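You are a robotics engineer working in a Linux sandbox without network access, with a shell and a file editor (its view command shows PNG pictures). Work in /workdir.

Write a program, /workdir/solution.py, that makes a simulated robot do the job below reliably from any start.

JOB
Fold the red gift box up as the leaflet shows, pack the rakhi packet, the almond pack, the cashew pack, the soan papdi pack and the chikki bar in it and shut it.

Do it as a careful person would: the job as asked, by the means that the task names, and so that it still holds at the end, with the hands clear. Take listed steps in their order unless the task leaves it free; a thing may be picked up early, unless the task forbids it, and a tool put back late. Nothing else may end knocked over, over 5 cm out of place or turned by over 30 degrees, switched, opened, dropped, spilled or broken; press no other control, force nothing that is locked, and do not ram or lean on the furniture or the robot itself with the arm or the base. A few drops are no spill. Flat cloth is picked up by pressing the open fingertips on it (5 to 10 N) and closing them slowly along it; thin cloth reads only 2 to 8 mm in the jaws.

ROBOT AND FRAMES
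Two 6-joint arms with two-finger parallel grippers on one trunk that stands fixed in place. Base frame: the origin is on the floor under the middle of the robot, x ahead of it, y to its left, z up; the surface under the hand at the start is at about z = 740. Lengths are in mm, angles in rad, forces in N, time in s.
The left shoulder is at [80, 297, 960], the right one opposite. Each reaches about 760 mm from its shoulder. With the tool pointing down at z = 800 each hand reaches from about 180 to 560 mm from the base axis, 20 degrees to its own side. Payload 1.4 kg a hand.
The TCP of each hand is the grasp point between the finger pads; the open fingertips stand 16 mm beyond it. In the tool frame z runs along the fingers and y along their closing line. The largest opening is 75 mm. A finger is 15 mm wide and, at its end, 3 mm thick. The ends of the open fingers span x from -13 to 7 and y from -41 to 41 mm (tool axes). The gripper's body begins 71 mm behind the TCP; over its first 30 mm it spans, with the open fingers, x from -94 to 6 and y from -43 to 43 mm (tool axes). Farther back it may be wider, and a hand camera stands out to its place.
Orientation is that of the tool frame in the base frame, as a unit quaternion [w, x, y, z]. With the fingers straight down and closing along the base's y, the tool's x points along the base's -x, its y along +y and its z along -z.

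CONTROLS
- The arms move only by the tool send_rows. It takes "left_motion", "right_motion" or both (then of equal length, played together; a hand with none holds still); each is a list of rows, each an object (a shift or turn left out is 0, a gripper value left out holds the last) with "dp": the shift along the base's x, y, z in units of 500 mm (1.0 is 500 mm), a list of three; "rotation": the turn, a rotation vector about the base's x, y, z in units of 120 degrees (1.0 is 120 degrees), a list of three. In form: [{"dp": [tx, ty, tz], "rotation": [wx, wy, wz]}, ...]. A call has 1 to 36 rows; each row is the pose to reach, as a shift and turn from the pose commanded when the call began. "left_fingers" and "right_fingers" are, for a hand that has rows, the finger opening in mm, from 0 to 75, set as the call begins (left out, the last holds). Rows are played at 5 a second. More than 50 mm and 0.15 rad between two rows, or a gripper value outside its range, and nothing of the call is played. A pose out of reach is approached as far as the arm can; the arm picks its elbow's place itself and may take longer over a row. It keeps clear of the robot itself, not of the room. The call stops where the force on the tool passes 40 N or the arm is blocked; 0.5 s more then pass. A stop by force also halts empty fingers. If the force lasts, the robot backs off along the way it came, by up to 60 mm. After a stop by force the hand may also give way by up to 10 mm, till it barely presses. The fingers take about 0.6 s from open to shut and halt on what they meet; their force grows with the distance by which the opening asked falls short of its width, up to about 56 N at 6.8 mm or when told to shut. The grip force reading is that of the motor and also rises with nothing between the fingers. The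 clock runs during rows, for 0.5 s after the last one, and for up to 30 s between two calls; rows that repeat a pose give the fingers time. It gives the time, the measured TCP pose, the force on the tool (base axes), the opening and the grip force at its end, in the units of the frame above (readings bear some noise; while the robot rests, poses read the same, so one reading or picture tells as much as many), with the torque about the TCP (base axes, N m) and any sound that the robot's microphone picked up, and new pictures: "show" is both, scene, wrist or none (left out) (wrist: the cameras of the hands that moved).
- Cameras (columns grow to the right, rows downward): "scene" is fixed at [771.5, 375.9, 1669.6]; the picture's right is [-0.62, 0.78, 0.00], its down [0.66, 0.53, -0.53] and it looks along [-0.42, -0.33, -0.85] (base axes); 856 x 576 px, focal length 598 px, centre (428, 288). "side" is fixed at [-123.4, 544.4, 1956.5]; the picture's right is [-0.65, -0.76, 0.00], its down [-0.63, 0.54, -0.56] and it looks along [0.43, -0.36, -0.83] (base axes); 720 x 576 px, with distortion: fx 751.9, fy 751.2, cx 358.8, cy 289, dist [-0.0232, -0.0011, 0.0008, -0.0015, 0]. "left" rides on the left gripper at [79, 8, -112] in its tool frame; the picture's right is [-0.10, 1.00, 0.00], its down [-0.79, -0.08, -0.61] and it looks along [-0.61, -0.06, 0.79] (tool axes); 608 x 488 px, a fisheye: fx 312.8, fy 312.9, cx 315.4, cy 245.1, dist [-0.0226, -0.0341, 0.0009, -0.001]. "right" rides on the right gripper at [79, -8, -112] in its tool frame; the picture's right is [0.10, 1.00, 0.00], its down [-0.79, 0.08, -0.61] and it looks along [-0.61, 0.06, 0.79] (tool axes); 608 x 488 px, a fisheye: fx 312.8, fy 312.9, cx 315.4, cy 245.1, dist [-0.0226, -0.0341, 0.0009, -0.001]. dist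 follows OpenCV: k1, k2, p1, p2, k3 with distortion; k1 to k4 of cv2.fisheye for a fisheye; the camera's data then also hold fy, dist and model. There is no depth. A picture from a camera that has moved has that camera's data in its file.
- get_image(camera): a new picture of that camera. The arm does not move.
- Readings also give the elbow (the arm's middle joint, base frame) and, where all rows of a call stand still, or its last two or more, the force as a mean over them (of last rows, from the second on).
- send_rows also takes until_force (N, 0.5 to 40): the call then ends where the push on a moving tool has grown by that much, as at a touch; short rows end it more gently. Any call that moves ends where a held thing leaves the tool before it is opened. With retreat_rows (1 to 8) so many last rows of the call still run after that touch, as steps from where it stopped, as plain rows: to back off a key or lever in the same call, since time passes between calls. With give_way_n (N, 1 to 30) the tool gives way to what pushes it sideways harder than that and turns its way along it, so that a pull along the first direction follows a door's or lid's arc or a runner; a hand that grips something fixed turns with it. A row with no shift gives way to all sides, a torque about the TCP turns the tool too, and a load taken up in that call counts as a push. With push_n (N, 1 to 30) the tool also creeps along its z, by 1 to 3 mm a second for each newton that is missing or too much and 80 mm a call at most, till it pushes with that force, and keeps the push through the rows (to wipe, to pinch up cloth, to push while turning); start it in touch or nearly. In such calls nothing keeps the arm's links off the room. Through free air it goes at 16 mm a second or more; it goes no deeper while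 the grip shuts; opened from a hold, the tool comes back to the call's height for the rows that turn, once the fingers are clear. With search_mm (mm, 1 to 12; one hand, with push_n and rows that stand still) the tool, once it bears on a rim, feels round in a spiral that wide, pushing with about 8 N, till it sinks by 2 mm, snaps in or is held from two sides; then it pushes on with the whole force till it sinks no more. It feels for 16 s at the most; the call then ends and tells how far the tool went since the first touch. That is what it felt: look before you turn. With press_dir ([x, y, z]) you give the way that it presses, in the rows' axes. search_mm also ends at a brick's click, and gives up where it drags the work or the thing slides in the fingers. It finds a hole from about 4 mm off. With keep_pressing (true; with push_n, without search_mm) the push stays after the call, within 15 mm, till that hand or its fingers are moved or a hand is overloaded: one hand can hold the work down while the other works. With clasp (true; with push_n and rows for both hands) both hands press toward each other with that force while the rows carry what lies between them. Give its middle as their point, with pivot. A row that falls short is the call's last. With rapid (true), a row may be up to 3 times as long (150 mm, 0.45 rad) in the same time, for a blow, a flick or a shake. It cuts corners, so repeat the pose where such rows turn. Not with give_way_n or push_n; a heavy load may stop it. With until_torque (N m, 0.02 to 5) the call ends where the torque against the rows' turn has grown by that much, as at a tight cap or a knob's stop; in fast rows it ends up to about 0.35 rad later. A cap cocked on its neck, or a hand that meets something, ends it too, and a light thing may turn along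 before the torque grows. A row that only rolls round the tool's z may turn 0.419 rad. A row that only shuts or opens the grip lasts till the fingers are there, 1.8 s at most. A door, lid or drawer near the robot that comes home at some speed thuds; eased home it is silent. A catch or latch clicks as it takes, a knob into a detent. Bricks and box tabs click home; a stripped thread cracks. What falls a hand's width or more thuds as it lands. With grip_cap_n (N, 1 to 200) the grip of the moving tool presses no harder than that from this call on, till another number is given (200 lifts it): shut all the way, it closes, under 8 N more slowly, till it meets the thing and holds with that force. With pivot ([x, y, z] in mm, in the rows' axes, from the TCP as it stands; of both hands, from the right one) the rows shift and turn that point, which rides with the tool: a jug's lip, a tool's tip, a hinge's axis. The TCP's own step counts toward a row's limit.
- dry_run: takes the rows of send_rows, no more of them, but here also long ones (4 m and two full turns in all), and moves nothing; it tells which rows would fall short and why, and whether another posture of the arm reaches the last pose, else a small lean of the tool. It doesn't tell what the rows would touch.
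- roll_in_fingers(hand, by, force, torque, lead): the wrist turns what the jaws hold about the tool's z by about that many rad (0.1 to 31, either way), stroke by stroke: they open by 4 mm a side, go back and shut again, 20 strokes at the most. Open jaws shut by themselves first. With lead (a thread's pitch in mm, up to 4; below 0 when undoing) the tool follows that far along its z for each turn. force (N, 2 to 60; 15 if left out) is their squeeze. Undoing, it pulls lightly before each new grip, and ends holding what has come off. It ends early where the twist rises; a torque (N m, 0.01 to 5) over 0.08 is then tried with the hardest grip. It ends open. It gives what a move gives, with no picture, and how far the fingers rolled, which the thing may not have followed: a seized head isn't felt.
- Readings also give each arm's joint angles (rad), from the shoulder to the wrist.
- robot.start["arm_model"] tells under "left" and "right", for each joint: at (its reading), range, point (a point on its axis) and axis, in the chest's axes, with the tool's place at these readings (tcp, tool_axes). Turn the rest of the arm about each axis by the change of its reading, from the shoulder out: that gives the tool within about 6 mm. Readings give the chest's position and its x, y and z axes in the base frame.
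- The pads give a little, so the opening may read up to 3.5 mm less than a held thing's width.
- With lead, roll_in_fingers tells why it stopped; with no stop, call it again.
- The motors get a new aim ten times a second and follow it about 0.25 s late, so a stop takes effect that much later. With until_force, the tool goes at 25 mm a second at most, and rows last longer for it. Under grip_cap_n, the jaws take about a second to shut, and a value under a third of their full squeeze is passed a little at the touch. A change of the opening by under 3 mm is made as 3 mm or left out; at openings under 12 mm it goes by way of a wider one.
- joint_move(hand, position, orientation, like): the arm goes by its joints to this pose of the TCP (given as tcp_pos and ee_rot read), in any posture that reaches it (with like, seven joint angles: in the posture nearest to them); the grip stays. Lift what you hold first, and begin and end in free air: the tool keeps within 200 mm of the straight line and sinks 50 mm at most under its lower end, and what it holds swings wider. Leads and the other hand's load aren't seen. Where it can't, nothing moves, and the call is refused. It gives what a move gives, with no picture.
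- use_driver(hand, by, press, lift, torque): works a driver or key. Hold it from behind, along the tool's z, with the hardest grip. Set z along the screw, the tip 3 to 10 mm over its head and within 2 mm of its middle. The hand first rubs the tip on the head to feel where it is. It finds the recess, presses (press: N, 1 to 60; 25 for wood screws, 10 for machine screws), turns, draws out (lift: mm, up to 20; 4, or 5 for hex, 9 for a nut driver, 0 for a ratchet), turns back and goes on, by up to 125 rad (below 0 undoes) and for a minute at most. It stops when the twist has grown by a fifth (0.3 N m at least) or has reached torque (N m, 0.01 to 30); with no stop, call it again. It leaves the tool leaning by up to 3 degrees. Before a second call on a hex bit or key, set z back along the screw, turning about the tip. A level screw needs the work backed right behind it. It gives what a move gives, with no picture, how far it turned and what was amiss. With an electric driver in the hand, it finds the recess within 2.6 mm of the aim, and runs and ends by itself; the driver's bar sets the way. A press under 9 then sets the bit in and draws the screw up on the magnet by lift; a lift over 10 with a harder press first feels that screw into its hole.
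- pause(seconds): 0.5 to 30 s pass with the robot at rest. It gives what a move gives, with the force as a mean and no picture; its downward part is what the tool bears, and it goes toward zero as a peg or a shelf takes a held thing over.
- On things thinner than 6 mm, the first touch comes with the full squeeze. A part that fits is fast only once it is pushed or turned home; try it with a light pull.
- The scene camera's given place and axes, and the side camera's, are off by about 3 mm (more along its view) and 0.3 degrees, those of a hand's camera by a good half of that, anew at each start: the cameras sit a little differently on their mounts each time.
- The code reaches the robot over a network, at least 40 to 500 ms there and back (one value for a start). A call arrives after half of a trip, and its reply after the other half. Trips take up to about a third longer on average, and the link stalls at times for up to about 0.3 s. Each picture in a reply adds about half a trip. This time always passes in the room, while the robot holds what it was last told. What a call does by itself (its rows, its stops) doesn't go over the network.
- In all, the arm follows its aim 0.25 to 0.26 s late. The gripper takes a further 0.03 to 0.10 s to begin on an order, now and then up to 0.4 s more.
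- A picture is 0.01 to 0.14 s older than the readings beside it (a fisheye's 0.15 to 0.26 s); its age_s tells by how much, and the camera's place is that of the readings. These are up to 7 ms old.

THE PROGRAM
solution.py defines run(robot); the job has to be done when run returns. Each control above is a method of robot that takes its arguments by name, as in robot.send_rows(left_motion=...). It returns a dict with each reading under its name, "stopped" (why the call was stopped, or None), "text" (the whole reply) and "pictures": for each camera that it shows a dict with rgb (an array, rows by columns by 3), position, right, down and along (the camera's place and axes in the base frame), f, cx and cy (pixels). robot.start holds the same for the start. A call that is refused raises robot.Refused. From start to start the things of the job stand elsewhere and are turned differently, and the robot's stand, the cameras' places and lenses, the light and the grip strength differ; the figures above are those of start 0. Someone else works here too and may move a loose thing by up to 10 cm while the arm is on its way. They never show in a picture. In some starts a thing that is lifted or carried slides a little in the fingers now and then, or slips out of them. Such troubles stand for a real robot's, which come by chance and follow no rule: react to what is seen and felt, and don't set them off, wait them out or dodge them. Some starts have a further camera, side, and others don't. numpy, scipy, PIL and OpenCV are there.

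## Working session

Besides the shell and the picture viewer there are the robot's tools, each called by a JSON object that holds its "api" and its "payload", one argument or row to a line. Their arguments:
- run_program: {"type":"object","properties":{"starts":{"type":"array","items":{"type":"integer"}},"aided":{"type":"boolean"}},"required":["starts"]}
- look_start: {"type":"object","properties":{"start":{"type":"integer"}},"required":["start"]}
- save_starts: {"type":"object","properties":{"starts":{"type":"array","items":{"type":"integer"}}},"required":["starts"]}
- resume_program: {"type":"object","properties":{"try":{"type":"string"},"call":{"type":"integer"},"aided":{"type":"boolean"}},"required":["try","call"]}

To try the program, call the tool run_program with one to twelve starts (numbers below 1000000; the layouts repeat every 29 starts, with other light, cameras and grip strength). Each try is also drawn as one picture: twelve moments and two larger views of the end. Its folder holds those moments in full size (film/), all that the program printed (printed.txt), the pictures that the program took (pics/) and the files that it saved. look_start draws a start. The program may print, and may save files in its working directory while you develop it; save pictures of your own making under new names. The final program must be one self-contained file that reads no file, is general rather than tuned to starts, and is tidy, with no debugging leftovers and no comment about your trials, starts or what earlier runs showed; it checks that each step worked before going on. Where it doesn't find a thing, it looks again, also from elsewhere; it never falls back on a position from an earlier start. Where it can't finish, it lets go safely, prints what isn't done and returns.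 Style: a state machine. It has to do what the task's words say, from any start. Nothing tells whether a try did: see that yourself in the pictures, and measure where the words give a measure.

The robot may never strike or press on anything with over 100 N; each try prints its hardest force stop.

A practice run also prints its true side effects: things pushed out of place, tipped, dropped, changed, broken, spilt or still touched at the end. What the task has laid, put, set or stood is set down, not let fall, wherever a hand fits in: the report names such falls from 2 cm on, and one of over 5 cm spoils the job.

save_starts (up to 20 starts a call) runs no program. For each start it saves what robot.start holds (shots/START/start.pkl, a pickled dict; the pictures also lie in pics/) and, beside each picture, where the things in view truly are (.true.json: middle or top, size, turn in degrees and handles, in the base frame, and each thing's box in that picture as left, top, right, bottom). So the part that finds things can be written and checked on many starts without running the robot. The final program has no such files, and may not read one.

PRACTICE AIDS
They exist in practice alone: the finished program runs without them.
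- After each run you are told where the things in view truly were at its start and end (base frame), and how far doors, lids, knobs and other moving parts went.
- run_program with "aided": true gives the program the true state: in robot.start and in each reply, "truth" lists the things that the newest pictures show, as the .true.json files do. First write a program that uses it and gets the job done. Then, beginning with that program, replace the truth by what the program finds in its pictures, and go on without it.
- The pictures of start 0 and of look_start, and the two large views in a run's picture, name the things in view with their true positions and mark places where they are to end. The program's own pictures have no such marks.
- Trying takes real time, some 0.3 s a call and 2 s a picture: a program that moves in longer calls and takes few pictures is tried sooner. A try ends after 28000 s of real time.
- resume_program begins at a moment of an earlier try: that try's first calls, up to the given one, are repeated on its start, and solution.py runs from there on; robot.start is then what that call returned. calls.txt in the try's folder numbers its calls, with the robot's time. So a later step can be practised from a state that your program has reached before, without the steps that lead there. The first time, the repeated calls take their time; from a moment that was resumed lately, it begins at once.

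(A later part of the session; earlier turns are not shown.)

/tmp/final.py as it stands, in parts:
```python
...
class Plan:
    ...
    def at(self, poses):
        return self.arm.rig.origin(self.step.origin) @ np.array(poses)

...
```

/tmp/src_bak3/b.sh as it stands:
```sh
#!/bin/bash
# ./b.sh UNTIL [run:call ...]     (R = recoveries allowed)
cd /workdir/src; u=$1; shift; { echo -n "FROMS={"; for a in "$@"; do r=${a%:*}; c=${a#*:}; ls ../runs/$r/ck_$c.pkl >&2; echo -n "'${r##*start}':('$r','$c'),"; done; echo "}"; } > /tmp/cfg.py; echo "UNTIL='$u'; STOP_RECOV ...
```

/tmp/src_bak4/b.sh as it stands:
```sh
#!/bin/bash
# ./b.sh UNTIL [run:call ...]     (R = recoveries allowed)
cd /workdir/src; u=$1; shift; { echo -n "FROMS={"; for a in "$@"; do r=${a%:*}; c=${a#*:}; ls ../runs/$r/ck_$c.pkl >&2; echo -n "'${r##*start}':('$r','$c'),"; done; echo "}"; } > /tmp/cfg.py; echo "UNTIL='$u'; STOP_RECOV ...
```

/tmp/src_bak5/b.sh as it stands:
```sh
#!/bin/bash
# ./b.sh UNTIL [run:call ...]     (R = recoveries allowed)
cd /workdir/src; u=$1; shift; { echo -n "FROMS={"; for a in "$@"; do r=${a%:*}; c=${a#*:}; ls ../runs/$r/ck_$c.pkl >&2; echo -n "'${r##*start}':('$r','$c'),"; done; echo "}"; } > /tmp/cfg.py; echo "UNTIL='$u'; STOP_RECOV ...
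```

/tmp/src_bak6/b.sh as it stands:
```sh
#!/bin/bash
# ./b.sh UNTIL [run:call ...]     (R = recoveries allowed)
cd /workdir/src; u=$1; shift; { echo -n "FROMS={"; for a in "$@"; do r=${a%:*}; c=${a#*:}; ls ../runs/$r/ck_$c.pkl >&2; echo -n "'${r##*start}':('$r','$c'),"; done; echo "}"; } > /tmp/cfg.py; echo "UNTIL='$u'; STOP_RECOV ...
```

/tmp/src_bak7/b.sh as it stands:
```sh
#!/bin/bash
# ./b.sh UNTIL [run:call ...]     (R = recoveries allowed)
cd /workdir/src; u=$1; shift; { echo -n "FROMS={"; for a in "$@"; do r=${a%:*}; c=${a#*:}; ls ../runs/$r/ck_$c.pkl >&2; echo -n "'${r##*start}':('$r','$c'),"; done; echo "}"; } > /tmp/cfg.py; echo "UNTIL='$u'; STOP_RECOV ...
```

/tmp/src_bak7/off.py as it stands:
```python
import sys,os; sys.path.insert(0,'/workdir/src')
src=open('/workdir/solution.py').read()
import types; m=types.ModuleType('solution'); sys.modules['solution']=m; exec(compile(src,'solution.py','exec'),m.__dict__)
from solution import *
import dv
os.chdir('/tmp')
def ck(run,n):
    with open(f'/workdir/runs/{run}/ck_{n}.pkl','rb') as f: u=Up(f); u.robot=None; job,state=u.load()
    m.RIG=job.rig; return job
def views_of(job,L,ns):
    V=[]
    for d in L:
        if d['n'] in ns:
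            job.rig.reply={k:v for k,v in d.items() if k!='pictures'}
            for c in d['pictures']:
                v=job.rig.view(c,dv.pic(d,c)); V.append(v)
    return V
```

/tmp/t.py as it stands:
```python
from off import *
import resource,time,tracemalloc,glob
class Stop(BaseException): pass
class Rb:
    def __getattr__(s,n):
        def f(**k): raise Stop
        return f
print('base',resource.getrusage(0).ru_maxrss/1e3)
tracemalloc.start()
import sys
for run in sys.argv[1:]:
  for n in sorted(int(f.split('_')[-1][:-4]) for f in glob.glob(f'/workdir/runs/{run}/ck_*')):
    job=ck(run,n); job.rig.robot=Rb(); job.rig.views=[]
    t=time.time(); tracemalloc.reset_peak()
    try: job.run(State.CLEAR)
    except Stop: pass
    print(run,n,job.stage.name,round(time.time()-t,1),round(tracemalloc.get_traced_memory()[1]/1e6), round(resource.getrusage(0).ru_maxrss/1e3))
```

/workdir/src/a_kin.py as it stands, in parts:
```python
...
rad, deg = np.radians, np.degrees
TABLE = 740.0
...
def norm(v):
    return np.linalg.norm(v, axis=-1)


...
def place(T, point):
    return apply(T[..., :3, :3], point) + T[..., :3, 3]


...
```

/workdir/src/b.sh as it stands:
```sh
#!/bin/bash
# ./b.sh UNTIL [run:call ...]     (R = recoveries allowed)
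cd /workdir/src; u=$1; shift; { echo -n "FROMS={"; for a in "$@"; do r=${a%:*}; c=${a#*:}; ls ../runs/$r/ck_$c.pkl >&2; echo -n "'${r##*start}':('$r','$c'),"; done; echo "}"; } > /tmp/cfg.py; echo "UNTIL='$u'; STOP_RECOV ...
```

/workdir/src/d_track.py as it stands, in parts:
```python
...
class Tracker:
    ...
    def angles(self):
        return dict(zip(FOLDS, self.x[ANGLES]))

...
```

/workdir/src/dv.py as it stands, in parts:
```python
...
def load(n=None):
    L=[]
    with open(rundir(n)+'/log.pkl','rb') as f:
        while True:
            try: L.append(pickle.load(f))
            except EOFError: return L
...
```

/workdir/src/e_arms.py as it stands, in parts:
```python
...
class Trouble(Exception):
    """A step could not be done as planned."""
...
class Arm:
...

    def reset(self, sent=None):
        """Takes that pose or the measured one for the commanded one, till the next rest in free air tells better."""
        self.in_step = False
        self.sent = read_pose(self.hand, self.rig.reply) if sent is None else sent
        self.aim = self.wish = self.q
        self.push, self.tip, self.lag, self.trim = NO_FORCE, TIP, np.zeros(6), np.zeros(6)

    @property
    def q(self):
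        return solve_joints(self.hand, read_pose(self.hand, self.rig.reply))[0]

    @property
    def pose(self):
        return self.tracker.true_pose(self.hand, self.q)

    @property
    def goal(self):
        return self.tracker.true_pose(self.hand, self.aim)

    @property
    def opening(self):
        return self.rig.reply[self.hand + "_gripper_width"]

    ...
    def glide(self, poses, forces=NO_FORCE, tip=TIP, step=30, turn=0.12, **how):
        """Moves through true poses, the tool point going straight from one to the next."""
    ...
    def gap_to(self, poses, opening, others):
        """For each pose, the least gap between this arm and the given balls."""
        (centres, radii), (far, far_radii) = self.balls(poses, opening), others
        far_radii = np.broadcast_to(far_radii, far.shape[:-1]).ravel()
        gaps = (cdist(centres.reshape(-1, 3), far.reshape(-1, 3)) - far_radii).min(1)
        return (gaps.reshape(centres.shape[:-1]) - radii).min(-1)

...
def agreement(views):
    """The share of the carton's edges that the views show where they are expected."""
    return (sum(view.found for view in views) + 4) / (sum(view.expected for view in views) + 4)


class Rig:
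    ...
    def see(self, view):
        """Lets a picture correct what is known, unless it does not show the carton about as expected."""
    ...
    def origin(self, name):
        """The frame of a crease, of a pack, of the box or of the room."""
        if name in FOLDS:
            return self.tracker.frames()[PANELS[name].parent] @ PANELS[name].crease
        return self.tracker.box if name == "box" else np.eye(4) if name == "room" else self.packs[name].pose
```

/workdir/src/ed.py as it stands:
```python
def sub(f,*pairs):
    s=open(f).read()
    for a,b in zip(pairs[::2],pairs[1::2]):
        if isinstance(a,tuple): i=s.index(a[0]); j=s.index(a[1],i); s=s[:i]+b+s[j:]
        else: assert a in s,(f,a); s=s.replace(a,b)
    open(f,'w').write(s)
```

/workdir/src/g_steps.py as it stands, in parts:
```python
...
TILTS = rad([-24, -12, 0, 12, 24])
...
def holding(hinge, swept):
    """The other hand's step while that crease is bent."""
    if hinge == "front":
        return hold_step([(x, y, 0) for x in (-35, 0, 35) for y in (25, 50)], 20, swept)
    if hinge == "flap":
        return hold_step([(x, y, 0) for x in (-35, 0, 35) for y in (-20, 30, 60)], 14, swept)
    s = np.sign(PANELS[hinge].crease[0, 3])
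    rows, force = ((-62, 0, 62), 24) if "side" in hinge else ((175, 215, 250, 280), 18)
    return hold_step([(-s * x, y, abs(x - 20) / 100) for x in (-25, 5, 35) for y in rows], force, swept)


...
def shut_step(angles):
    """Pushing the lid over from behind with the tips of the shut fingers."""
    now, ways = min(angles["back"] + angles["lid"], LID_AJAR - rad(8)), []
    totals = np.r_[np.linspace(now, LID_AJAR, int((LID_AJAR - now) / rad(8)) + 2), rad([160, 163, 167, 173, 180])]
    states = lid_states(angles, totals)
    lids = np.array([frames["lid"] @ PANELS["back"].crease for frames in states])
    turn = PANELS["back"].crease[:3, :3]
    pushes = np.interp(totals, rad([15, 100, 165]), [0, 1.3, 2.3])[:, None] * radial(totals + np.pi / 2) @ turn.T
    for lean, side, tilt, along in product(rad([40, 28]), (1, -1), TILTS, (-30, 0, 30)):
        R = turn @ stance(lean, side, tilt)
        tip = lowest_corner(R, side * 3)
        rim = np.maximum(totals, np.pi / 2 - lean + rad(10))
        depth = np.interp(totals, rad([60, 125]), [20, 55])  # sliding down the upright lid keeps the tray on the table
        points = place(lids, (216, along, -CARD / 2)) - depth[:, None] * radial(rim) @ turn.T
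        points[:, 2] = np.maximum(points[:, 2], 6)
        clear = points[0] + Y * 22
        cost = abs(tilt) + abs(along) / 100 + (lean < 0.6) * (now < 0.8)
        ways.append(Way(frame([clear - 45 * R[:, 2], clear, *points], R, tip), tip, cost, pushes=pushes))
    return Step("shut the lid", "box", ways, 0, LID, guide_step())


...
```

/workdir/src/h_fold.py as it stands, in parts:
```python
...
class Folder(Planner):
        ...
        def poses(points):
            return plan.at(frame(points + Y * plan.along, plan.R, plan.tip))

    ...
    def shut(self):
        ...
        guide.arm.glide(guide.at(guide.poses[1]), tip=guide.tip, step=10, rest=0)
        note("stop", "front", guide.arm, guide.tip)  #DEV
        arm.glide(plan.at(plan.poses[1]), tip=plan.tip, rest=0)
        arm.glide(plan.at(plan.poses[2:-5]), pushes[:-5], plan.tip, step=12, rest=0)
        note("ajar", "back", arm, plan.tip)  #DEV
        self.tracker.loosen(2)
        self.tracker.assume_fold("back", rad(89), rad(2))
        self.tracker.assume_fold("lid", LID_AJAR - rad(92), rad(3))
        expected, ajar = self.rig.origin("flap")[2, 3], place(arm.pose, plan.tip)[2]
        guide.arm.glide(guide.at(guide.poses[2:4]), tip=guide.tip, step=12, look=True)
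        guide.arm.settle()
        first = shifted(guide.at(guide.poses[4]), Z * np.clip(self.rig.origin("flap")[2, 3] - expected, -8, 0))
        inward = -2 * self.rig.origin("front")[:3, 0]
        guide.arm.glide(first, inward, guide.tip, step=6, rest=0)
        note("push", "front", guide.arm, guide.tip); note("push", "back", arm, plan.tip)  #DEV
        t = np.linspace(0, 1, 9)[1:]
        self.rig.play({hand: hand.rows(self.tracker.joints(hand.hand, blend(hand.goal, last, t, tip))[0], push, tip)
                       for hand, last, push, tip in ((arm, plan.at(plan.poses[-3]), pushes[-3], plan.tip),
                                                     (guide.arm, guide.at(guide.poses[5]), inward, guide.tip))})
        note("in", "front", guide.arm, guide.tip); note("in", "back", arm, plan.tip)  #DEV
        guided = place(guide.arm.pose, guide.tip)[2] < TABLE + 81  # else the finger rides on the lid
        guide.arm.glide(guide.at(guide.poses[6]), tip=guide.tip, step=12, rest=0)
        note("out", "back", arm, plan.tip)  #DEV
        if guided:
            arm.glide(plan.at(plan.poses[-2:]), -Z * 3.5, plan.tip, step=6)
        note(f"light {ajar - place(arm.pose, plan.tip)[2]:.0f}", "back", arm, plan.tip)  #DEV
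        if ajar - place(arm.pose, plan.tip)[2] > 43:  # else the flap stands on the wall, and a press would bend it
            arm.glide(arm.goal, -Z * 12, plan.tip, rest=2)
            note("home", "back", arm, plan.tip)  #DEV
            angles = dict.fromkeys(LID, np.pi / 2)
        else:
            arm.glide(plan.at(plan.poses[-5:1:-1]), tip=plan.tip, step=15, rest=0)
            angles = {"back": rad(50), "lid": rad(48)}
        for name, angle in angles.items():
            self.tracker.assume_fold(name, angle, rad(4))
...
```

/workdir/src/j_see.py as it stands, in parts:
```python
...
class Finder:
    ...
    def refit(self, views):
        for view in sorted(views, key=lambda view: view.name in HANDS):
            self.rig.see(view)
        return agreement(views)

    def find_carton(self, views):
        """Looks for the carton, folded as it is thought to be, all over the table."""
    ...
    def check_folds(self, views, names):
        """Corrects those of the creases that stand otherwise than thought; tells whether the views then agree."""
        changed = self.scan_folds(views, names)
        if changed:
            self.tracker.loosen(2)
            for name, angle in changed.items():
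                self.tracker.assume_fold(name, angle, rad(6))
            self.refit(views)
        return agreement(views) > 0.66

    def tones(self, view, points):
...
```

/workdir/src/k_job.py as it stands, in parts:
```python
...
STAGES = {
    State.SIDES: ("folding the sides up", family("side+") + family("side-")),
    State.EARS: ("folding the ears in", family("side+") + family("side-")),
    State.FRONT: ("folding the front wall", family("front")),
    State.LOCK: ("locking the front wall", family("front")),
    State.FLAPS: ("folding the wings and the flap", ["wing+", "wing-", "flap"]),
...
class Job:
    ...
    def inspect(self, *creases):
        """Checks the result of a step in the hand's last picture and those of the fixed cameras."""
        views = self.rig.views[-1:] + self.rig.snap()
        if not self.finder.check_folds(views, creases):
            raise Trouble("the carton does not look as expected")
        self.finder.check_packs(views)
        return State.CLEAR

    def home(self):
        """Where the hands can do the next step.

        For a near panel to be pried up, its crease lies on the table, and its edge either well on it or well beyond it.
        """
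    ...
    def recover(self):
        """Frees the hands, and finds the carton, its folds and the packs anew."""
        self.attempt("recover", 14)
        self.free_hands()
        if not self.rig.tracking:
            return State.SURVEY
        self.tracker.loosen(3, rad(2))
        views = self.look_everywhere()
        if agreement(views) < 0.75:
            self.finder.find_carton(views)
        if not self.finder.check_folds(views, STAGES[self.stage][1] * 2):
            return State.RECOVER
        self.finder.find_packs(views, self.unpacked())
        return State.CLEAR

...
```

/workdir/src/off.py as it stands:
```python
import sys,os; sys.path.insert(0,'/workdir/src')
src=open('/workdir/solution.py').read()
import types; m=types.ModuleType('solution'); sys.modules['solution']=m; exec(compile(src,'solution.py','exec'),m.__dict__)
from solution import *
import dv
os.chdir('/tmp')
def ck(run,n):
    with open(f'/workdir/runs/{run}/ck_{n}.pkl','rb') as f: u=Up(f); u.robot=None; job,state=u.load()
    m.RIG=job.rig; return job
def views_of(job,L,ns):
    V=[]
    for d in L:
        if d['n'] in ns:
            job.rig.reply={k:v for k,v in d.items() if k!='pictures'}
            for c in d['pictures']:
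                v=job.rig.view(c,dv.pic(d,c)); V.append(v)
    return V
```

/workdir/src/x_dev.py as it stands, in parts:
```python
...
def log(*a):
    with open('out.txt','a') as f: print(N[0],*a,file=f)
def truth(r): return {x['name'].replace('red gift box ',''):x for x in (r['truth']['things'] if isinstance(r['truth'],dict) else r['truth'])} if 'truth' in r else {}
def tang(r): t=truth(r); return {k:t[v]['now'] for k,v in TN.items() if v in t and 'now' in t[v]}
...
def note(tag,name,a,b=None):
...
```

```bash
cd /workdir/src; cat > /tmp/e1.py <<'EOF'
from ed import sub
sub('e_arms.py','''        gaps = (cdist(centres.reshape(-1, 3), far.reshape(-1, 3)) - far_radii).min(1)
''','''        parts = np.array_split(centres.reshape(-1, 3), centres.size // 1500 + 1)  # few distances at a time
        gaps = np.concatenate([(cdist(part, far.reshape(-1, 3)) - far_radii).min(1) for part in parts])
''')
sub('g_steps.py','for y in (-20, 30, 60)], 14, swept)','for y in (-20, 30, 60)], 20, swept)')
EOF
./pp /tmp/e1.py; R=5 ./b.sh END; timeout 550 ./pp /tmp/t.py 078_start1019 | awk '$5>60 || $4>3'; grep -n "def box_gap" -A14 a_kin.py; grep -n "def balls" -B12 -A22 a_kin.py
```

```text
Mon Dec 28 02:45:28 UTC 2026
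078_start1019 341 PACK 5.2 56 172
078_start1019 351 PACK 5.2 63 173
078_start1019 412 PACK 6.2 98 198
101:def box_gap(centres, radii, boxes):
102-    """The least gap between each set of balls and the boxes (pose, half size)."""
103-    gap = np.full(centres.shape[:-2], np.inf)
104-    for T, half in boxes:
105-        outside = np.maximum(abs((centres - T[:3, 3]) @ T[:3, :3]) - half, 0)
106-        gap = np.minimum(gap, (norm(outside) - radii).min(-1))
107-    return gap
108-
109-
110-# ---------------------------------------------------------------- the arms' build
111-
112-HANDS = ("left", "right")
113-SIDE = {"left": 1, "right": -1}
114-DOWN = np.diag([-1.0, 1, -1])
115-FLANGE = np.array([[0.0, 0, 1], [0, 1, 0], [-1, 0, 0]])
166-    R = Rotation.from_quat(np.roll(reply[hand + "_ee_rot"], -1)).as_matrix()
167-    return frame(reply[hand + "_tcp_pos"], R)
168-
169-
170-# Balls (x, z, radius in the tool frame) that fill a finger, the fingertip first.
171-FINGER = np.array([(0.5, 12, 4), (1, 0, 5), (-13, 2, 4), (0, -14, 6), (-14, -12, 6), (-27, -12, 5), (-1, -31, 8),
172-                   (-21, -29, 8), (-42, -28, 7), (-4, -52, 11), (-31, -50, 11), (-59, -42, 9), (-80, -56, 12)], float)
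173-PALM = [(x, y, -91, 21) for x in (-74, -44, -14) for y in (-23, 0, 23)]
174-PALM += [(-44, 0, -128, 40), (-44, 0, -166, 40), (15, 0, -128, 14), (45, 0, -128, 14)]
175-TIP_BALLS = 6
176-
177-
178:def balls(hand, q, opening, burden=()):
179-    """Centres and radii of balls that fill the arm and its burden; the first TIP_BALLS are the ends of the fingers."""
180-    T, points, axes = chain(hand, q)
181-    own = [(x, s * (opening / 2 + 0.7 * r), z, r) for x, z, r in FINGER for s in (1, -1)]
182-    own = np.array(own + PALM + [(79, 8 * SIDE[hand], -114, 23)] + list(burden))
183-    centres = [place(T[..., None, :, :], own[:, :3]), points[..., 4:5, :] + axes[..., 4:5, :] * [[30], [56]]]
184-    radii = [own[:, 3], [36, 34]]
185-    for joint, count, radius in ((4, 2, 40), (3, 5, 46), (2, 4, 50)):
186-        a, b = points[..., joint, None, :], points[..., joint - 1, None, :]
187-        centres.append(a + (b - a) * np.linspace(0, 1, count + 1)[1:, None])
188-        radii.append([radius] * count)
189-    return np.concatenate(centres, -2), np.concatenate(radii)
190-
191-
```

```bash
cd /workdir/src; cat > /tmp/t3.py <<'EOF'
from off import *
import time
def show(job,V,d,tag):
    A=tang(d); t=job.tracker; b=truth(d).get('red gift box')
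    print('  ',tag,round(agreement(V),2),sum(v.found for v in V),b and (t.x[:2]-b['centre'][:2]),' '.join(f'{k}={deg(t.angles[k]):.0f}/{v:.0f}' for k,v in A.items() if abs(deg(t.angles[k])-v)>6 and k not in('top','inner')))
for run,n in (('078_start1021',305),('078_start1021',321),('078_start1016',317),('078_start1016',368),('078_start1019',341),('069_start59',288),('078_start1021',119),('078_start1020',437),('078_start1021',418),('078_start1015',343)):
    L=dv.load(run[1:3]+'_'+run[9:]); job=ck(run,n); d=[x for x in L if x['n']==n][0]
    ns=[x['n'] for x in L if x['n']<=n and x['pictures']][-(len(job.rig.fixed_cameras)+1):]
    V=views_of(job,L,ns); f=job.finder; print(run,n,job.stage.name,[v.name for v in V])
    t=time.time(); f.refit(V); show(job,V,d,'refit')
    f.find_carton(V); show(job,V,d,'find')
    f.check_folds(V,['wing+','wing-','flap']); show(job,V,d,'folds')
    f.find_carton(V); show(job,V,d,'find')
    f.check_folds(V,['wing+','wing-','flap']); show(job,V,d,'folds'); print(round(time.time()-t,1))
EOF
./pp /tmp/t3.py
```

```text
078_start1021 305 FLAPS ['right', 'scene', 'side']
   refit 0.72 185 [  0.  -12.8] flap=81/57
   find 0.73 186 [  0.1 -11.7] flap=79/57
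   folds 0.95 242 [ 0.6 -5.5] 
   find 0.97 248 [ 0.2 -4.4] 
   folds 0.97 248 [ 0.2 -4.4] 
5.5
078_start1021 321 BACK ['right', 'scene', 'side']
   refit 0.78 234 [ 0.1 -9.3] 
   find 0.91 293 [ 0.  -6.3] 
   folds 0.91 293 [ 0.  -6.3] 
   find 0.94 303 [-0.  -5.4] 
   folds 0.94 303 [-0.  -5.4] 
5.2
078_start1016 317 FLAPS ['right', 'scene', 'side']
   refit 0.8 195 [-6.5 -5.3] wing+=117/92
   find 0.8 194 [-6.4 -5.3] wing+=116/92
   folds 0.93 226 [-6.3 -5.3] 
   find 0.93 227 [-6.3 -5.6] 
   folds 0.92 226 [-6.3 -5.6] 
6.2
078_start1016 368 BACK ['right', 'scene', 'side']
   refit 0.82 295 [-6.  -8.9] wing+=117/92
   find 0.82 298 [-6.2 -8.8] wing+=117/92
   folds 0.91 331 [-6.1 -8.7] 
   find 0.91 331 [-6.1 -8.6] 
   folds 0.9 333 [-6.1 -8.7] 
6.4
078_start1019 341 BACK ['right', 'scene', 'side']
   refit 0.82 128 [-1.5 -4.7] flap=117/79
   find 0.77 140 [-1.  -5.5] flap=114/79
   folds 0.85 214 [-1.4 -5.4] 
   find 0.85 213 [-1.5 -5.3] 
   folds 0.85 213 [-1.5 -5.3] 
5.3
069_start59 288 FLAPS ['right', 'scene', 'side']
   refit 0.97 203 [-0.4 -4.8] 
   find 0.97 203 [-0.5 -4.8] 
   folds 0.97 203 [-0.5 -4.8] 
   find 0.97 203 [-0.5 -4.7] 
   folds 0.97 203 [-0.5 -4.7] 
5.3
078_start1021 119 SIDES ['left', 'scene', 'side']
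   refit 0.83 390 [ 1.4 -4.2] 
   find 0.85 394 [ 1. -4.] 
   folds 0.85 394 [ 1. -4.] 
   find 0.9 421 [ 0.6 -3.7] 
   folds 0.9 421 [ 0.6 -3.7] 
6.7
078_start1020 437 SHUT ['left', 'scene', 'side']
   refit 0.94 275 [-0.6 -1.2] flap=96/40
   find 0.94 275 [-0.6 -1.2] flap=96/40
   folds 0.94 275 [-0.6 -1.2] flap=96/40
   find 0.94 275 [-0.5 -1.2] flap=97/40
   folds 0.94 275 [-0.5 -1.2] flap=97/40
4.8
078_start1021 418 SHUT ['left', 'scene', 'side']
   refit 0.94 216 [-1.1 -3.9] flap=59/45
   find 0.94 215 [-1.1 -3.9] flap=59/45
   folds 0.94 215 [-1.1 -3.9] flap=59/45
   find 0.94 214 [-1.1 -4. ] flap=58/45
   folds 0.94 214 [-1.1 -4. ] flap=58/45
5.8
078_start1015 343 FLAPS ['right', 'scene', 'side']
   refit 0.9 223 [ 0.1 -4.1] 
   find 0.97 242 [-0.4 -2.4] 
   folds 0.97 242 [-0.4 -2.4] 
   find 0.98 245 [-0.5 -1.7] 
   folds 0.98 245 [-0.5 -1.7] 
5.8
```

```bash
cd /workdir/src; cat > /tmp/e1.py <<'EOF'
from ed import sub
sub('k_job.py','''        if not self.finder.check_folds(views, creases):
            raise Trouble("the carton does not look as expected")
''','''        self.finder.check_folds(views, creases)
        for _ in range(2):
            if agreement(views) < 0.85:  # the carton may have slid, or a loose panel have been bent
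                log("SECOND LOOK", round(agreement(views), 2))  #DEV
                self.finder.find_carton(views)
                self.finder.check_folds(views, [*creases, "wing+", "wing-", "flap"])
        if agreement(views) < 0.66:
            raise Trouble("the carton does not look as expected")
''',
'''        if not self.finder.check_folds(views, STAGES[self.stage][1] * 2):
''','''        self.finder.check_folds(views, STAGES[self.stage][1] * 2)
        if agreement(views) < 0.66:
''')
sub('j_see.py','''stand otherwise than thought; tells whether the views then agree."""''','''stand otherwise than thought."""''',
'''        return agreement(views) > 0.66
''','''''',
'''            self.rig.see(view)
        return agreement(views)
''','''            self.rig.see(view)
''')
sub('g_steps.py','rad([160, 163, 167, 173, 180])','rad([160, 163, 168, 173, 180])')
sub('h_fold.py','''        expected, ajar = self.rig.origin("flap")[2, 3], place(arm.pose, plan.tip)[2]
''','''        expected = self.rig.origin("flap")[2, 3]
''',
'''        guided = place(guide.arm.pose, guide.tip)[2] < TABLE + 81  # else the finger rides on the lid
''','''        guided = guide.arm.height < 81  # else the finger rides on the lid
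        for _ in range(4):
            if guided and arm.height > 75:  # the flap is not yet well behind the wall
                arm.glide(arm.goal, arm.push - 0.8 * Z, plan.tip)
                note("deeper", "back", arm, plan.tip)  #DEV
''',
'''        note(f"light {ajar - place(arm.pose, plan.tip)[2]:.0f}", "back", arm, plan.tip)  #DEV
        if ajar - place(arm.pose, plan.tip)[2] > 43:''','''        note("light", "back", arm, plan.tip)  #DEV
        if arm.height < 55:''',
'''            arm.glide(plan.at(plan.poses[-2:]), -Z * 3.5, plan.tip, step=6)''','''            arm.glide(plan.at(plan.poses[-2:]), -Z * max(norm(arm.push), 3.5), plan.tip, step=6)''')
sub('e_arms.py','''    @property
    def opening(self):
''','''    @property
    def height(self):
        """How far the working point is over the table."""
        return place(self.pose, self.tip)[2] - TABLE

    @property
    def opening(self):
''')
EOF
./pp /tmp/e1.py; grep -n "refit(\|check_folds(" *.py | grep -v "^t\|^x"; grep -n "place(arm.pose\|arm.pose, " h_fold.py; R=5 ./b.sh END 078_start1021:291; ls ../runs/078_start1020/ | grep ck_[34]
```

```text
j_see.py:94:    def refit(self, views):
j_see.py:112:            self.refit(views)
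j_see.py:116:        self.refit(views)
j_see.py:153:    def check_folds(self, views, names):
j_see.py:160:            self.refit(views)
k_job.py:93:        self.finder.check_folds(views, creases)
k_job.py:98:                self.finder.check_folds(views, [*creases, "wing+", "wing-", "flap"])
k_job.py:331:        self.finder.check_folds(views, STAGES[self.stage][1] * 2)
32:        grips = [local(self.tracker.box, place(plan.arm.pose, plan.tip)) for plan in plans]
35:        ends = [place(plan.arm.pose, plan.tip) for plan in plans]
75:            arm.glide(arm.pose, -Z * 22, middle, rest=0)
77:            pivot, seated, axis = place(arm.pose, inner), arm.pose[:3, :3], self.rig.origin(name)[:3, 1]
78:            arm.glide(arm.pose, -Z * 24, inner * (1, 0.7, 1), rest=0)
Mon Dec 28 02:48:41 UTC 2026
ck_313.pkl
ck_32.pkl
ck_330.pkl
ck_347.pkl
ck_360.pkl
ck_374.pkl
ck_381.pkl
ck_397.pkl
ck_413.pkl
ck_437.pkl
ck_44.pkl
ck_470.pkl
ck_482.pkl
ck_496.pkl../runs/078_start1021/ck_291.pkl
```

{"api": "resume_program", "payload": {
  "try": "078_start1021",
  "call": 291,
  "aided": true
}}

```text
start 1021: the program ran to its end; ended at 895 s after 139 calls; force stops 0; side effects: none; picture: runs/079_start1021/film.png
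truly, at the start (base frame, mm): red gift box middle [408.0, 64.0, 741.0], turned 173.0 degrees; rakhi packet middle [564.0, 270.0, 748.0], turned -96.0 degrees; red gift box inside top [408.0, 62.0, 743.0], turned 173.0 degrees; almond pack middle [342.0, 358.0, 750.0], turned 127.0 degrees; cashew pack middle [659.0, 236.0, 750.0], turned -14.0 degrees; soan papdi pack middle [456.0, 421.0, 750.0], turned 147.0 degrees; chikki bar middle [420.0, -424.0, 748.0], turned -81.0 degrees; red gift box lid flap middle [371.0, -258.0, 741.0], turned to 0.0 degrees (shut 90.0, open 0.0); red gift box right lid wing middle [265.0, -146.0, 741.0], turned to 0.0 degrees (shut 90.0, open 0.0); red gift box lid middle [383.0, -156.0, 741.0], turned to 0.0 degrees (shut 90.0, open 0.0); red gift box left lid wing middle [499.0, -172.0, 741.0], turned to 0.0 degrees (shut 90.0, open 0.0); red gift box inner wall middle [428.0, 236.0, 741.0], turned to -0.0 degrees (shut 90.0, open 0.0); red gift box right front ear middle [293.0, 191.0, 741.0], turned to -0.0 degrees (shut 90.0, open 0.0); red gift box back wall middle [395.0, -48.0, 741.0], turned to -0.0 degrees (shut 90.0, open 0.0); red gift box right back ear middle [268.0, -33.0, 741.0], turned to 0.0 degrees (shut 90.0, open 0.0); red gift box wall top middle [424.0, 206.0, 741.0], turned to -0.0 degrees (shut 90.0, open 0.0)
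truly, at the end (base frame, mm): red gift box middle [390.0, 46.0, 741.0], turned -179.0 degrees; red gift box wall top middle [389.0, 130.0, 795.0], turned to 80.7 degrees (shut 90.0, open 0.0); red gift box front wall middle [389.0, 133.0, 768.0], turned to 89.5 degrees (shut 90.0, open 0.0); red gift box inner wall middle [389.0, 126.0, 770.0], turned to 98.5 degrees (shut 90.0, open 0.0); red gift box lid flap middle [389.0, 122.0, 772.0], turned to 87.4 degrees (shut 90.0, open 0.0); red gift box right lid wing middle [294.0, 41.0, 774.0], turned to 93.3 degrees (shut 90.0, open 0.0); red gift box right side middle [288.0, 45.0, 768.0], turned to 89.6 degrees (shut 90.0, open 0.0); red gift box lid middle [390.0, 39.0, 794.0], turned to 92.4 degrees (shut 90.0, open 0.0); red gift box right back ear middle [319.0, -38.0, 768.0], turned to 89.5 degrees (shut 90.0, open 0.0); red gift box back wall middle [391.0, -41.0, 768.0], turned to 87.6 degrees (shut 90.0, open 0.0); red gift box left lid wing middle [485.0, 44.0, 774.0], turned to 95.1 degrees (shut 90.0, open 0.0); red gift box left side middle [491.0, 48.0, 768.0], turned to 89.6 degrees (shut 90.0, open 0.0)
truly, parts that move: red gift box lid flap turns from 90 (shut) to 0 (open) degrees: 0 at the start, 0 to 156.4 on the way, 87.4 at the end; red gift box right lid wing turns from 90 (shut) to 0 (open) degrees: 0 at the start, 0 to 172 on the way, 93.3 at the end; red gift box lid turns from 90 (shut) to 0 (open) degrees: 0 at the start, -1.5 to 93.6 on the way, 92.4 at the end; red gift box left lid wing turns from 90 (shut) to 0 (open) degrees: 0 at the start, 0 to 172 on the way, 95.1 at the end; red gift box inner wall turns from 90 (shut) to 0 (open) degrees: -0 at the start, -0.3 to 107.3 on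 the way, 98.5 at the end; red gift box right front ear turns from 90 (shut) to 0 (open) degrees: -0 at the start, -78.8 to 172 on the way, 89.6 at the end; red gift box back wall turns from 90 (shut) to 0 (open) degrees: -0 at the start, -5.6 to 90.5 on the way, 87.6 at the end; red gift box right back ear turns from 90 (shut) to 0 (open) degrees: 0 at the start, -78.7 to 172 on the way, 89.5 at the end
The box is folded, packed and shut.
```

```bash
cd /workdir; grep "  \(hook\|sweep\|press\|ajar\|push\|in\|deeper\|out\|light\|home\) \|SECOND\|FOLD THE FLAP" runs/079_start1021/out.txt | cut -c1-190; cd src; R=5 ./b.sh END 078_start1020:413
```

```text
291 t=640 FOLD THE FLAP  right score 1.97 at [ -0. 323.  22.] z [-0.0, 0.17, -0.98] x [-1.0, -0.0, 0.0] | left score 1.49 at [ 36. -21.  19.] z [-0.16, 0.13, -0.98] x [-0.8, 0.6, 0.2] gap 92
296   press left 20 [ 3.7 -3.4 21.3]
298   hook [39.3 -1.8 -4.6] aim [42.7 -0.  -1.3] w 75.0 g 0.3 F [ 5. -1.  2.] tr 19 0.07 flap=12 [388.0, 48.0, 741.0] -179.0 
299   sweep [15.4 -1.6 35.9] aim [11.8 -0.  30.4] w 75.0 g 0.3 F [ 5.  1. -1.] tr 28 0.11 lid=3 flap=60 [388.0, 48.0, 741.0] -179.0 
300   sweep [-38.6  -1.2  13.1] aim [-24.9  -0.   20.8] w 75.0 g 0.2 F [1. 2. 2.] tr 12 0.04 flap=156 [388.0, 48.0, 741.0] -179.0 
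308   press left 14 [-1.3 -1.7 16.1]
409   ajar [-99.7  -0.8  98. ] aim [-97.2  -0.   98.2] w 0.0 g 45.5 F [1. 1. 2.] tr 13 0.04 back=90 lid=64 flap=80 wing+=94 wing-=96 [390.0, 50.0, 741.0] -179.0 
413   push [-24.5   0.2  95.3] aim [-21.   -0.   91.2] w 0.0 g 44.0 F [ 3. -1.  1.] tr 6 0.03 front=90 top=81 inner=98 fore+=90 [390.0, 50.0, 741.0] -179.0 
413   push [-97.3  -0.9  95.7] aim [-95.8  -0.9  98.2] w 0.0 g 45.2 F [ 2. -3.  2.] tr 11 0.03 back=87 lid=69 flap=108 wing+=94 wing-=96 [390.0, 50.0, 741.0] -179.0 
414   in [-17.5   0.2  71.1] aim [-14.   -0.   68.9] w 0.0 g 44.0 F [ 2. -0.  0.] tr 5 0.03 front=90 top=81 inner=98 fore+=90 [390.0, 48.0, 741.0] -179.0 
414   in [-102.3   -0.9   73.9] aim [-104.4   -0.    76.8] w 0.0 g 45.3 F [ 0. -2.  3.] tr 12 0.03 back=87 lid=82 flap=100 wing+=93 wing-=95 [390.0, 48.0, 741.0] -179.0 
415   deeper [-101.2   -1.    70.8] aim [-104.4   -0.    76.8] w 0.0 g 45.1 F [ 1. -1.  2.] tr 17 0.04 back=87 lid=83 flap=95 wing+=93 wing-=95 [390.0, 46.0, 741.0] -179.0 
416   out [-101.1   -1.    70.5] aim [-104.4   -0.    76.8] w 0.0 g 45.2 F [ 2. -1.  2.] tr 17 0.04 back=87 lid=83 flap=92 wing+=93 wing-=95 [390.0, 46.0, 741.0] -179.0 
417   light [-102.4   -0.7   48.7] aim [-107.1   -0.    54.4] w 0.0 g 45.1 F [1. 1. 5.] tr 21 0.05 back=89 lid=94 flap=86 wing+=93 wing-=95 [390.0, 46.0, 741.0] -179.0 
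418   home [-101.5   -0.8   46.2] aim [-107.1   -0.    54.4] w 0.0 g 45.4 F [ 1.  0. 14.] tr 72 0.20 back=89 lid=93 flap=87 wing+=93 wing-=95 [390.0, 46.0, 741.0] -179.0 
426 SECOND LOOK 0.74
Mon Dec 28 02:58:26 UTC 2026../runs/078_start1020/ck_413.pkl
```

{"api": "resume_program", "payload": {
  "try": "078_start1020",
  "call": 413,
  "aided": true
}}

```text
start 1020: the program ran to its end; ended at 859 s after 30 calls; force stops 0; side effects: none; picture: runs/080_start1020/film.png
truly, at the start (base frame, mm): red gift box middle [414.0, 66.0, 741.0], turned -165.0 degrees; rakhi packet middle [273.0, 323.0, 748.0], turned 95.0 degrees; red gift box inside top [414.0, 65.0, 743.0], turned -165.0 degrees; almond pack middle [575.0, 325.0, 750.0], turned -105.0 degrees; cashew pack middle [341.0, 450.0, 750.0], turned -84.0 degrees; soan papdi pack middle [472.0, 391.0, 750.0], turned -17.0 degrees; chikki bar middle [453.0, -343.0, 748.0], turned 175.0 degrees; red gift box right side middle [290.0, 33.0, 741.0], turned to 0.0 degrees (shut 90.0, open 0.0); red gift box right back ear middle [320.0, -76.0, 741.0], turned to 0.0 degrees (shut 90.0, open 0.0); red gift box right front ear middle [261.0, 141.0, 741.0], turned to -0.0 degrees (shut 90.0, open 0.0); red gift box inner wall middle [368.0, 233.0, 741.0], turned to -0.0 degrees (shut 90.0, open 0.0); red gift box back wall middle [443.0, -43.0, 741.0], turned to -0.0 degrees (shut 90.0, open 0.0); red gift box right lid wing middle [359.0, -181.0, 741.0], turned to 0.0 degrees (shut 90.0, open 0.0); red gift box wall top middle [376.0, 205.0, 741.0], turned to -0.0 degrees (shut 90.0, open 0.0); red gift box front wall middle [384.0, 176.0, 741.0], turned to -0.0 degrees (shut 90.0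, open 0.0); red gift box lid middle [472.0, -147.0, 741.0], turned to 0.0 degrees (shut 90.0, open 0.0)
truly, at the end (base frame, mm): red gift box middle [388.0, 44.0, 741.0], turned -178.0 degrees; red gift box wall top middle [386.0, 127.0, 795.0], turned to 81.2 degrees (shut 90.0, open 0.0); red gift box front wall middle [386.0, 130.0, 768.0], turned to 89.5 degrees (shut 90.0, open 0.0); red gift box inner wall middle [386.0, 123.0, 769.0], turned to 97.9 degrees (shut 90.0, open 0.0); red gift box lid flap middle [386.0, 119.0, 766.0], turned to 85.3 degrees (shut 90.0, open 0.0); red gift box right side middle [287.0, 41.0, 768.0], turned to 89.7 degrees (shut 90.0, open 0.0); red gift box right back ear middle [319.0, -42.0, 768.0], turned to 89.5 degrees (shut 90.0, open 0.0); red gift box lid middle [388.0, 37.0, 791.0], turned to 94.5 degrees (shut 90.0, open 0.0); red gift box right lid wing middle [292.0, 36.0, 770.0], turned to 91.8 degrees (shut 90.0, open 0.0); red gift box back wall middle [391.0, -44.0, 768.0], turned to 87.8 degrees (shut 90.0, open 0.0); red gift box left lid wing middle [484.0, 42.0, 770.0], turned to 93.9 degrees (shut 90.0, open 0.0); red gift box left side middle [490.0, 47.0, 768.0], turned to 89.7 degrees (shut 90.0, open 0.0)
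truly, parts that move: red gift box right side turns from 90 (shut) to 0 (open) degrees: 0 at the start, 0 to 161.5 on the way, 89.7 at the end; red gift box right back ear turns from 90 (shut) to 0 (open) degrees: 0 at the start, -78.9 to 171.1 on the way, 89.5 at the end; red gift box right front ear turns from 90 (shut) to 0 (open) degrees: -0 at the start, -76.4 to 172 on the way, 89.6 at the end; red gift box inner wall turns from 90 (shut) to 0 (open) degrees: -0 at the start, -0.4 to 110 on the way, 97.9 at the end; red gift box back wall turns from 90 (shut) to 0 (open) degrees: -0 at the start, -5.2 to 87.8 on the way, 87.8 at the end; red gift box right lid wing turns from 90 (shut) to 0 (open) degrees: 0 at the start, 0 to 172 on the way, 91.8 at the end; red gift box wall top turns from 90 (shut) to 0 (open) degrees: -0 at the start, -0 to 98.2 on the way, 81.2 at the end; red gift box front wall turns from 90 (shut) to 0 (open) degrees: -0 at the start, -0.2 to 90.5 on the way, 89.5 at the end
The box is folded, packed and shut.
```

```bash
cd /workdir; grep "  \(hook\|sweep\|press\|ajar\|push\|in\|deeper\|out\|light\|home\) \|SECOND\|FOLD THE FLAP" runs/080_start1020/out.txt | cut -c1-190
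```

```text
422   ajar [-101.1    1.   104.6] aim [-97.2  -0.   98.2] w 0.0 g 42.2 F [ 0. -1.  2.] tr 20 0.05 lid=61 flap=78 wing+=92 wing-=95 [389.0, 48.0, 741.0] -178.0 
425   push [-24.3   0.3  97.2] aim [-21.    0.   94.4] w 0.0 g 41.1 F [ 1. -1.  1.] tr 5 0.02 front=90 top=81 inner=98 fore+=90 fore-=90 [389.0, 48.0, 741.0] -178.0 
425   push [-100.4    1.7  104. ] aim [-97.2   1.   98.2] w 0.0 g 41.8 F [0. 0. 3.] tr 19 0.04 lid=62 flap=107 wing+=92 wing-=95 [389.0, 48.0, 741.0] -178.0 
426   in [-17.7  -0.5  71.7] aim [-14.   0.  69.] w 0.0 g 41.1 F [0. 0. 1.] tr 3 0.02 front=90 top=81 inner=98 fore+=90 fore-=90 [389.0, 47.0, 741.0] -178.0 
426   in [-104.8    0.8   81.6] aim [-104.4   -0.    76.8] w 0.0 g 41.4 F [0. 1. 2.] tr 22 0.05 lid=78 flap=102 wing+=92 wing-=94 [389.0, 47.0, 741.0] -178.0 
427   deeper [-103.8    0.7   78.1] aim [-104.4   -0.    76.8] w 0.0 g 41.8 F [-0.  1.  2.] tr 24 0.06 lid=79 flap=99 wing+=92 wing-=94 [389.0, 46.0, 741.0] -178.0 
428   deeper [-102.    -0.2   73.2] aim [-104.4   -0.    76.8] w 0.0 g 41.4 F [ 1. -0.  2.] tr 23 0.07 lid=82 flap=93 wing+=92 wing-=94 [388.0, 44.0, 741.0] -178.0 
429   out [-102.    -0.3   73.1] aim [-104.4   -0.    76.8] w 0.0 g 41.3 F [-0. -0.  2.] tr 23 0.07 lid=82 flap=93 wing+=92 wing-=94 [388.0, 44.0, 741.0] -178.0 
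430   light [-101.6   -1.4   49.2] aim [-107.1   -0.    54.4] w 0.0 g 41.8 F [ 1. -0.  2.] tr 22 0.05 back=88 lid=94 flap=86 wing+=92 wing-=94 [388.0, 44.0, 741.0] -178.0 
431   home [-99.6  -1.6  45.5] aim [-107.1   -0.    54.4] w 0.0 g 41.4 F [-1.  0. 12.] tr 66 0.18 back=88 lid=95 flap=85 wing+=92 wing-=94 [388.0, 44.0, 741.0] -178.0 
```

```bash
cd /workdir/src; cat > /tmp/e1.py <<'EOF'
from ed import sub
sub('h_fold.py','arm.height > 75:','arm.height > 76.5:','arm.height < 55:','arm.height < 56:')
sub('g_steps.py','''    for lean, side, tilt, along in product(rad([40, 28]), (1, -1), TILTS, (-30, 0, 30)):
''','''    depth = np.interp(totals, rad([60, 125]), [20, 55])  # sliding down the upright lid keeps the tray on the table
    if angles["lid"] > rad(25):  # sprung open again: the back wall must be pushed home first, or the wings jam
        depth[:-6] = 150
        pushes[:-6] -= 2.5 * Y
    for lean, side, tilt, along in product(rad([40, 28]), (1, -1), TILTS, (-30, 0, 30)):
''','''        depth = np.interp(totals, rad([60, 125]), [20, 55])  # sliding down the upright lid keeps the tray on the table
''','')
EOF
./pp /tmp/e1.py; sed -n '/^def shut_step/,/^def guide/p' g_steps.py; R=1 ./b.sh END 078_start1021:418
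```

```text
def shut_step(angles):
    """Pushing the lid over from behind with the tips of the shut fingers."""
    now, ways = min(angles["back"] + angles["lid"], LID_AJAR - rad(8)), []
    totals = np.r_[np.linspace(now, LID_AJAR, int((LID_AJAR - now) / rad(8)) + 2), rad([160, 163, 168, 173, 180])]
    states = lid_states(angles, totals)
    lids = np.array([frames["lid"] @ PANELS["back"].crease for frames in states])
    turn = PANELS["back"].crease[:3, :3]
    pushes = np.interp(totals, rad([15, 100, 165]), [0, 1.3, 2.3])[:, None] * radial(totals + np.pi / 2) @ turn.T
    depth = np.interp(totals, rad([60, 125]), [20, 55])  # sliding down the upright lid keeps the tray on the table
    if angles["lid"] > rad(25):  # sprung open again: the back wall must be pushed home first, or the wings jam
        depth[:-6] = 150
        pushes[:-6] -= 2.5 * Y
    for lean, side, tilt, along in product(rad([40, 28]), (1, -1), TILTS, (-30, 0, 30)):
        R = turn @ stance(lean, side, tilt)
        tip = lowest_corner(R, side * 3)
        rim = np.maximum(totals, np.pi / 2 - lean + rad(10))
        points = place(lids, (216, along, -CARD / 2)) - depth[:, None] * radial(rim) @ turn.T
        points[:, 2] = np.maximum(points[:, 2], 6)
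        clear = points[0] + Y * 22
        cost = abs(tilt) + abs(along) / 100 + (lean < 0.6) * (now < 0.8)
        ways.append(Way(frame([clear - 45 * R[:, 2], clear, *points], R, tip), tip, cost, pushes=pushes))
    return Step("shut the lid", "box", ways, 0, LID, guide_step())


def guide_step():
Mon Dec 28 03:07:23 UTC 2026../runs/078_start1021/ck_418.pkl
```

{"api": "resume_program", "payload": {
  "try": "078_start1021",
  "call": 418,
  "aided": true
}}

```text
start 1021: the program ran to its end; ended at 1115 s after 129 calls; force stops 0; side effects: none; picture: runs/081_start1021/film.png
truly, at the start (base frame, mm): red gift box middle [408.0, 64.0, 741.0], turned 173.0 degrees; rakhi packet middle [564.0, 270.0, 748.0], turned -96.0 degrees; red gift box inside top [408.0, 62.0, 743.0], turned 173.0 degrees; almond pack middle [342.0, 358.0, 750.0], turned 127.0 degrees; cashew pack middle [659.0, 236.0, 750.0], turned -14.0 degrees; soan papdi pack middle [456.0, 421.0, 750.0], turned 147.0 degrees; chikki bar middle [420.0, -424.0, 748.0], turned -81.0 degrees; red gift box lid flap middle [371.0, -258.0, 741.0], turned to 0.0 degrees (shut 90.0, open 0.0); red gift box right lid wing middle [265.0, -146.0, 741.0], turned to 0.0 degrees (shut 90.0, open 0.0); red gift box lid middle [383.0, -156.0, 741.0], turned to 0.0 degrees (shut 90.0, open 0.0); red gift box left lid wing middle [499.0, -172.0, 741.0], turned to 0.0 degrees (shut 90.0, open 0.0); red gift box inner wall middle [428.0, 236.0, 741.0], turned to -0.0 degrees (shut 90.0, open 0.0); red gift box right front ear middle [293.0, 191.0, 741.0], turned to -0.0 degrees (shut 90.0, open 0.0); red gift box back wall middle [395.0, -48.0, 741.0], turned to -0.0 degrees (shut 90.0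, open 0.0); red gift box right back ear middle [268.0, -33.0, 741.0], turned to 0.0 degrees (shut 90.0, open 0.0); red gift box wall top middle [424.0, 206.0, 741.0], turned to -0.0 degrees (shut 90.0, open 0.0)
truly, at the end (base frame, mm): red gift box middle [383.0, 25.0, 741.0], turned -177.0 degrees; rakhi packet middle [382.0, -23.0, 751.0], turned -176.0 degrees; red gift box inside top [383.0, 23.0, 743.0], turned -177.0 degrees; almond pack middle [417.0, 55.0, 753.0], turned -177.0 degrees; cashew pack middle [341.0, 48.0, 753.0], turned 2.0 degrees; soan papdi pack middle [415.0, 53.0, 773.0], turned 93.0 degrees; chikki bar middle [378.0, -25.0, 768.0], turned 3.0 degrees; red gift box right side middle [281.0, 19.0, 768.0], turned to 89.3 degrees (shut 90.0, open 0.0); red gift box right lid wing middle [290.0, -87.0, 860.0], turned to 84.6 degrees (shut 90.0, open 0.0); red gift box right back ear middle [315.0, -63.0, 768.0], turned to 88.8 degrees (shut 90.0, open 0.0); red gift box right front ear middle [306.0, 104.0, 768.0], turned to 89.6 degrees (shut 90.0, open 0.0); red gift box wall top middle [378.0, 108.0, 795.0], turned to 81.1 degrees (shut 90.0, open 0.0); red gift box lid middle [390.0, -102.0, 857.0], turned to 50.6 degrees (shut 90.0, open 0.0); red gift box inner wall middle [379.0, 104.0, 769.0], turned to 98.0 degrees (shut 90.0, open 0.0); red gift box front wall middle [378.0, 111.0, 768.0], turned to 89.5 degrees (shut 90.0, open 0.0); red gift box lid flap middle [389.0, -86.0, 954.0], turned to 45.4 degrees (shut 90.0, open 0.0)
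truly, parts that move: red gift box lid flap turns from 90 (shut) to 0 (open) degrees: 0 at the start, 0 to 114.2 on the way, 45.4 at the end; red gift box right lid wing turns from 90 (shut) to 0 (open) degrees: 0 at the start, 0 to 94 on the way, 84.6 at the end; red gift box lid turns from 90 (shut) to 0 (open) degrees: 0 at the start, -1.3 to 86.4 on the way, 50.6 at the end; red gift box left lid wing turns from 90 (shut) to 0 (open) degrees: 0 at the start, 0 to 95.9 on the way, 94.5 at the end; red gift box inner wall turns from 90 (shut) to 0 (open) degrees: -0 at the start, -0 to 98.5 on the way, 98 at the end; red gift box right front ear turns from 90 (shut) to 0 (open) degrees: -0 at the start, -0 to 89.6 on the way, 89.6 at the end; red gift box back wall turns from 90 (shut) to 0 (open) degrees: -0 at the start, -0 to 90.5 on the way, 39.6 at the end; red gift box right back ear turns from 90 (shut) to 0 (open) degrees: 0 at the start, 0 to 88.9 on the way, 88.8 at the end
Trouble: the carton does not lie as expected
Trouble: no free way for the left arm
Not done: shutting the lid
```

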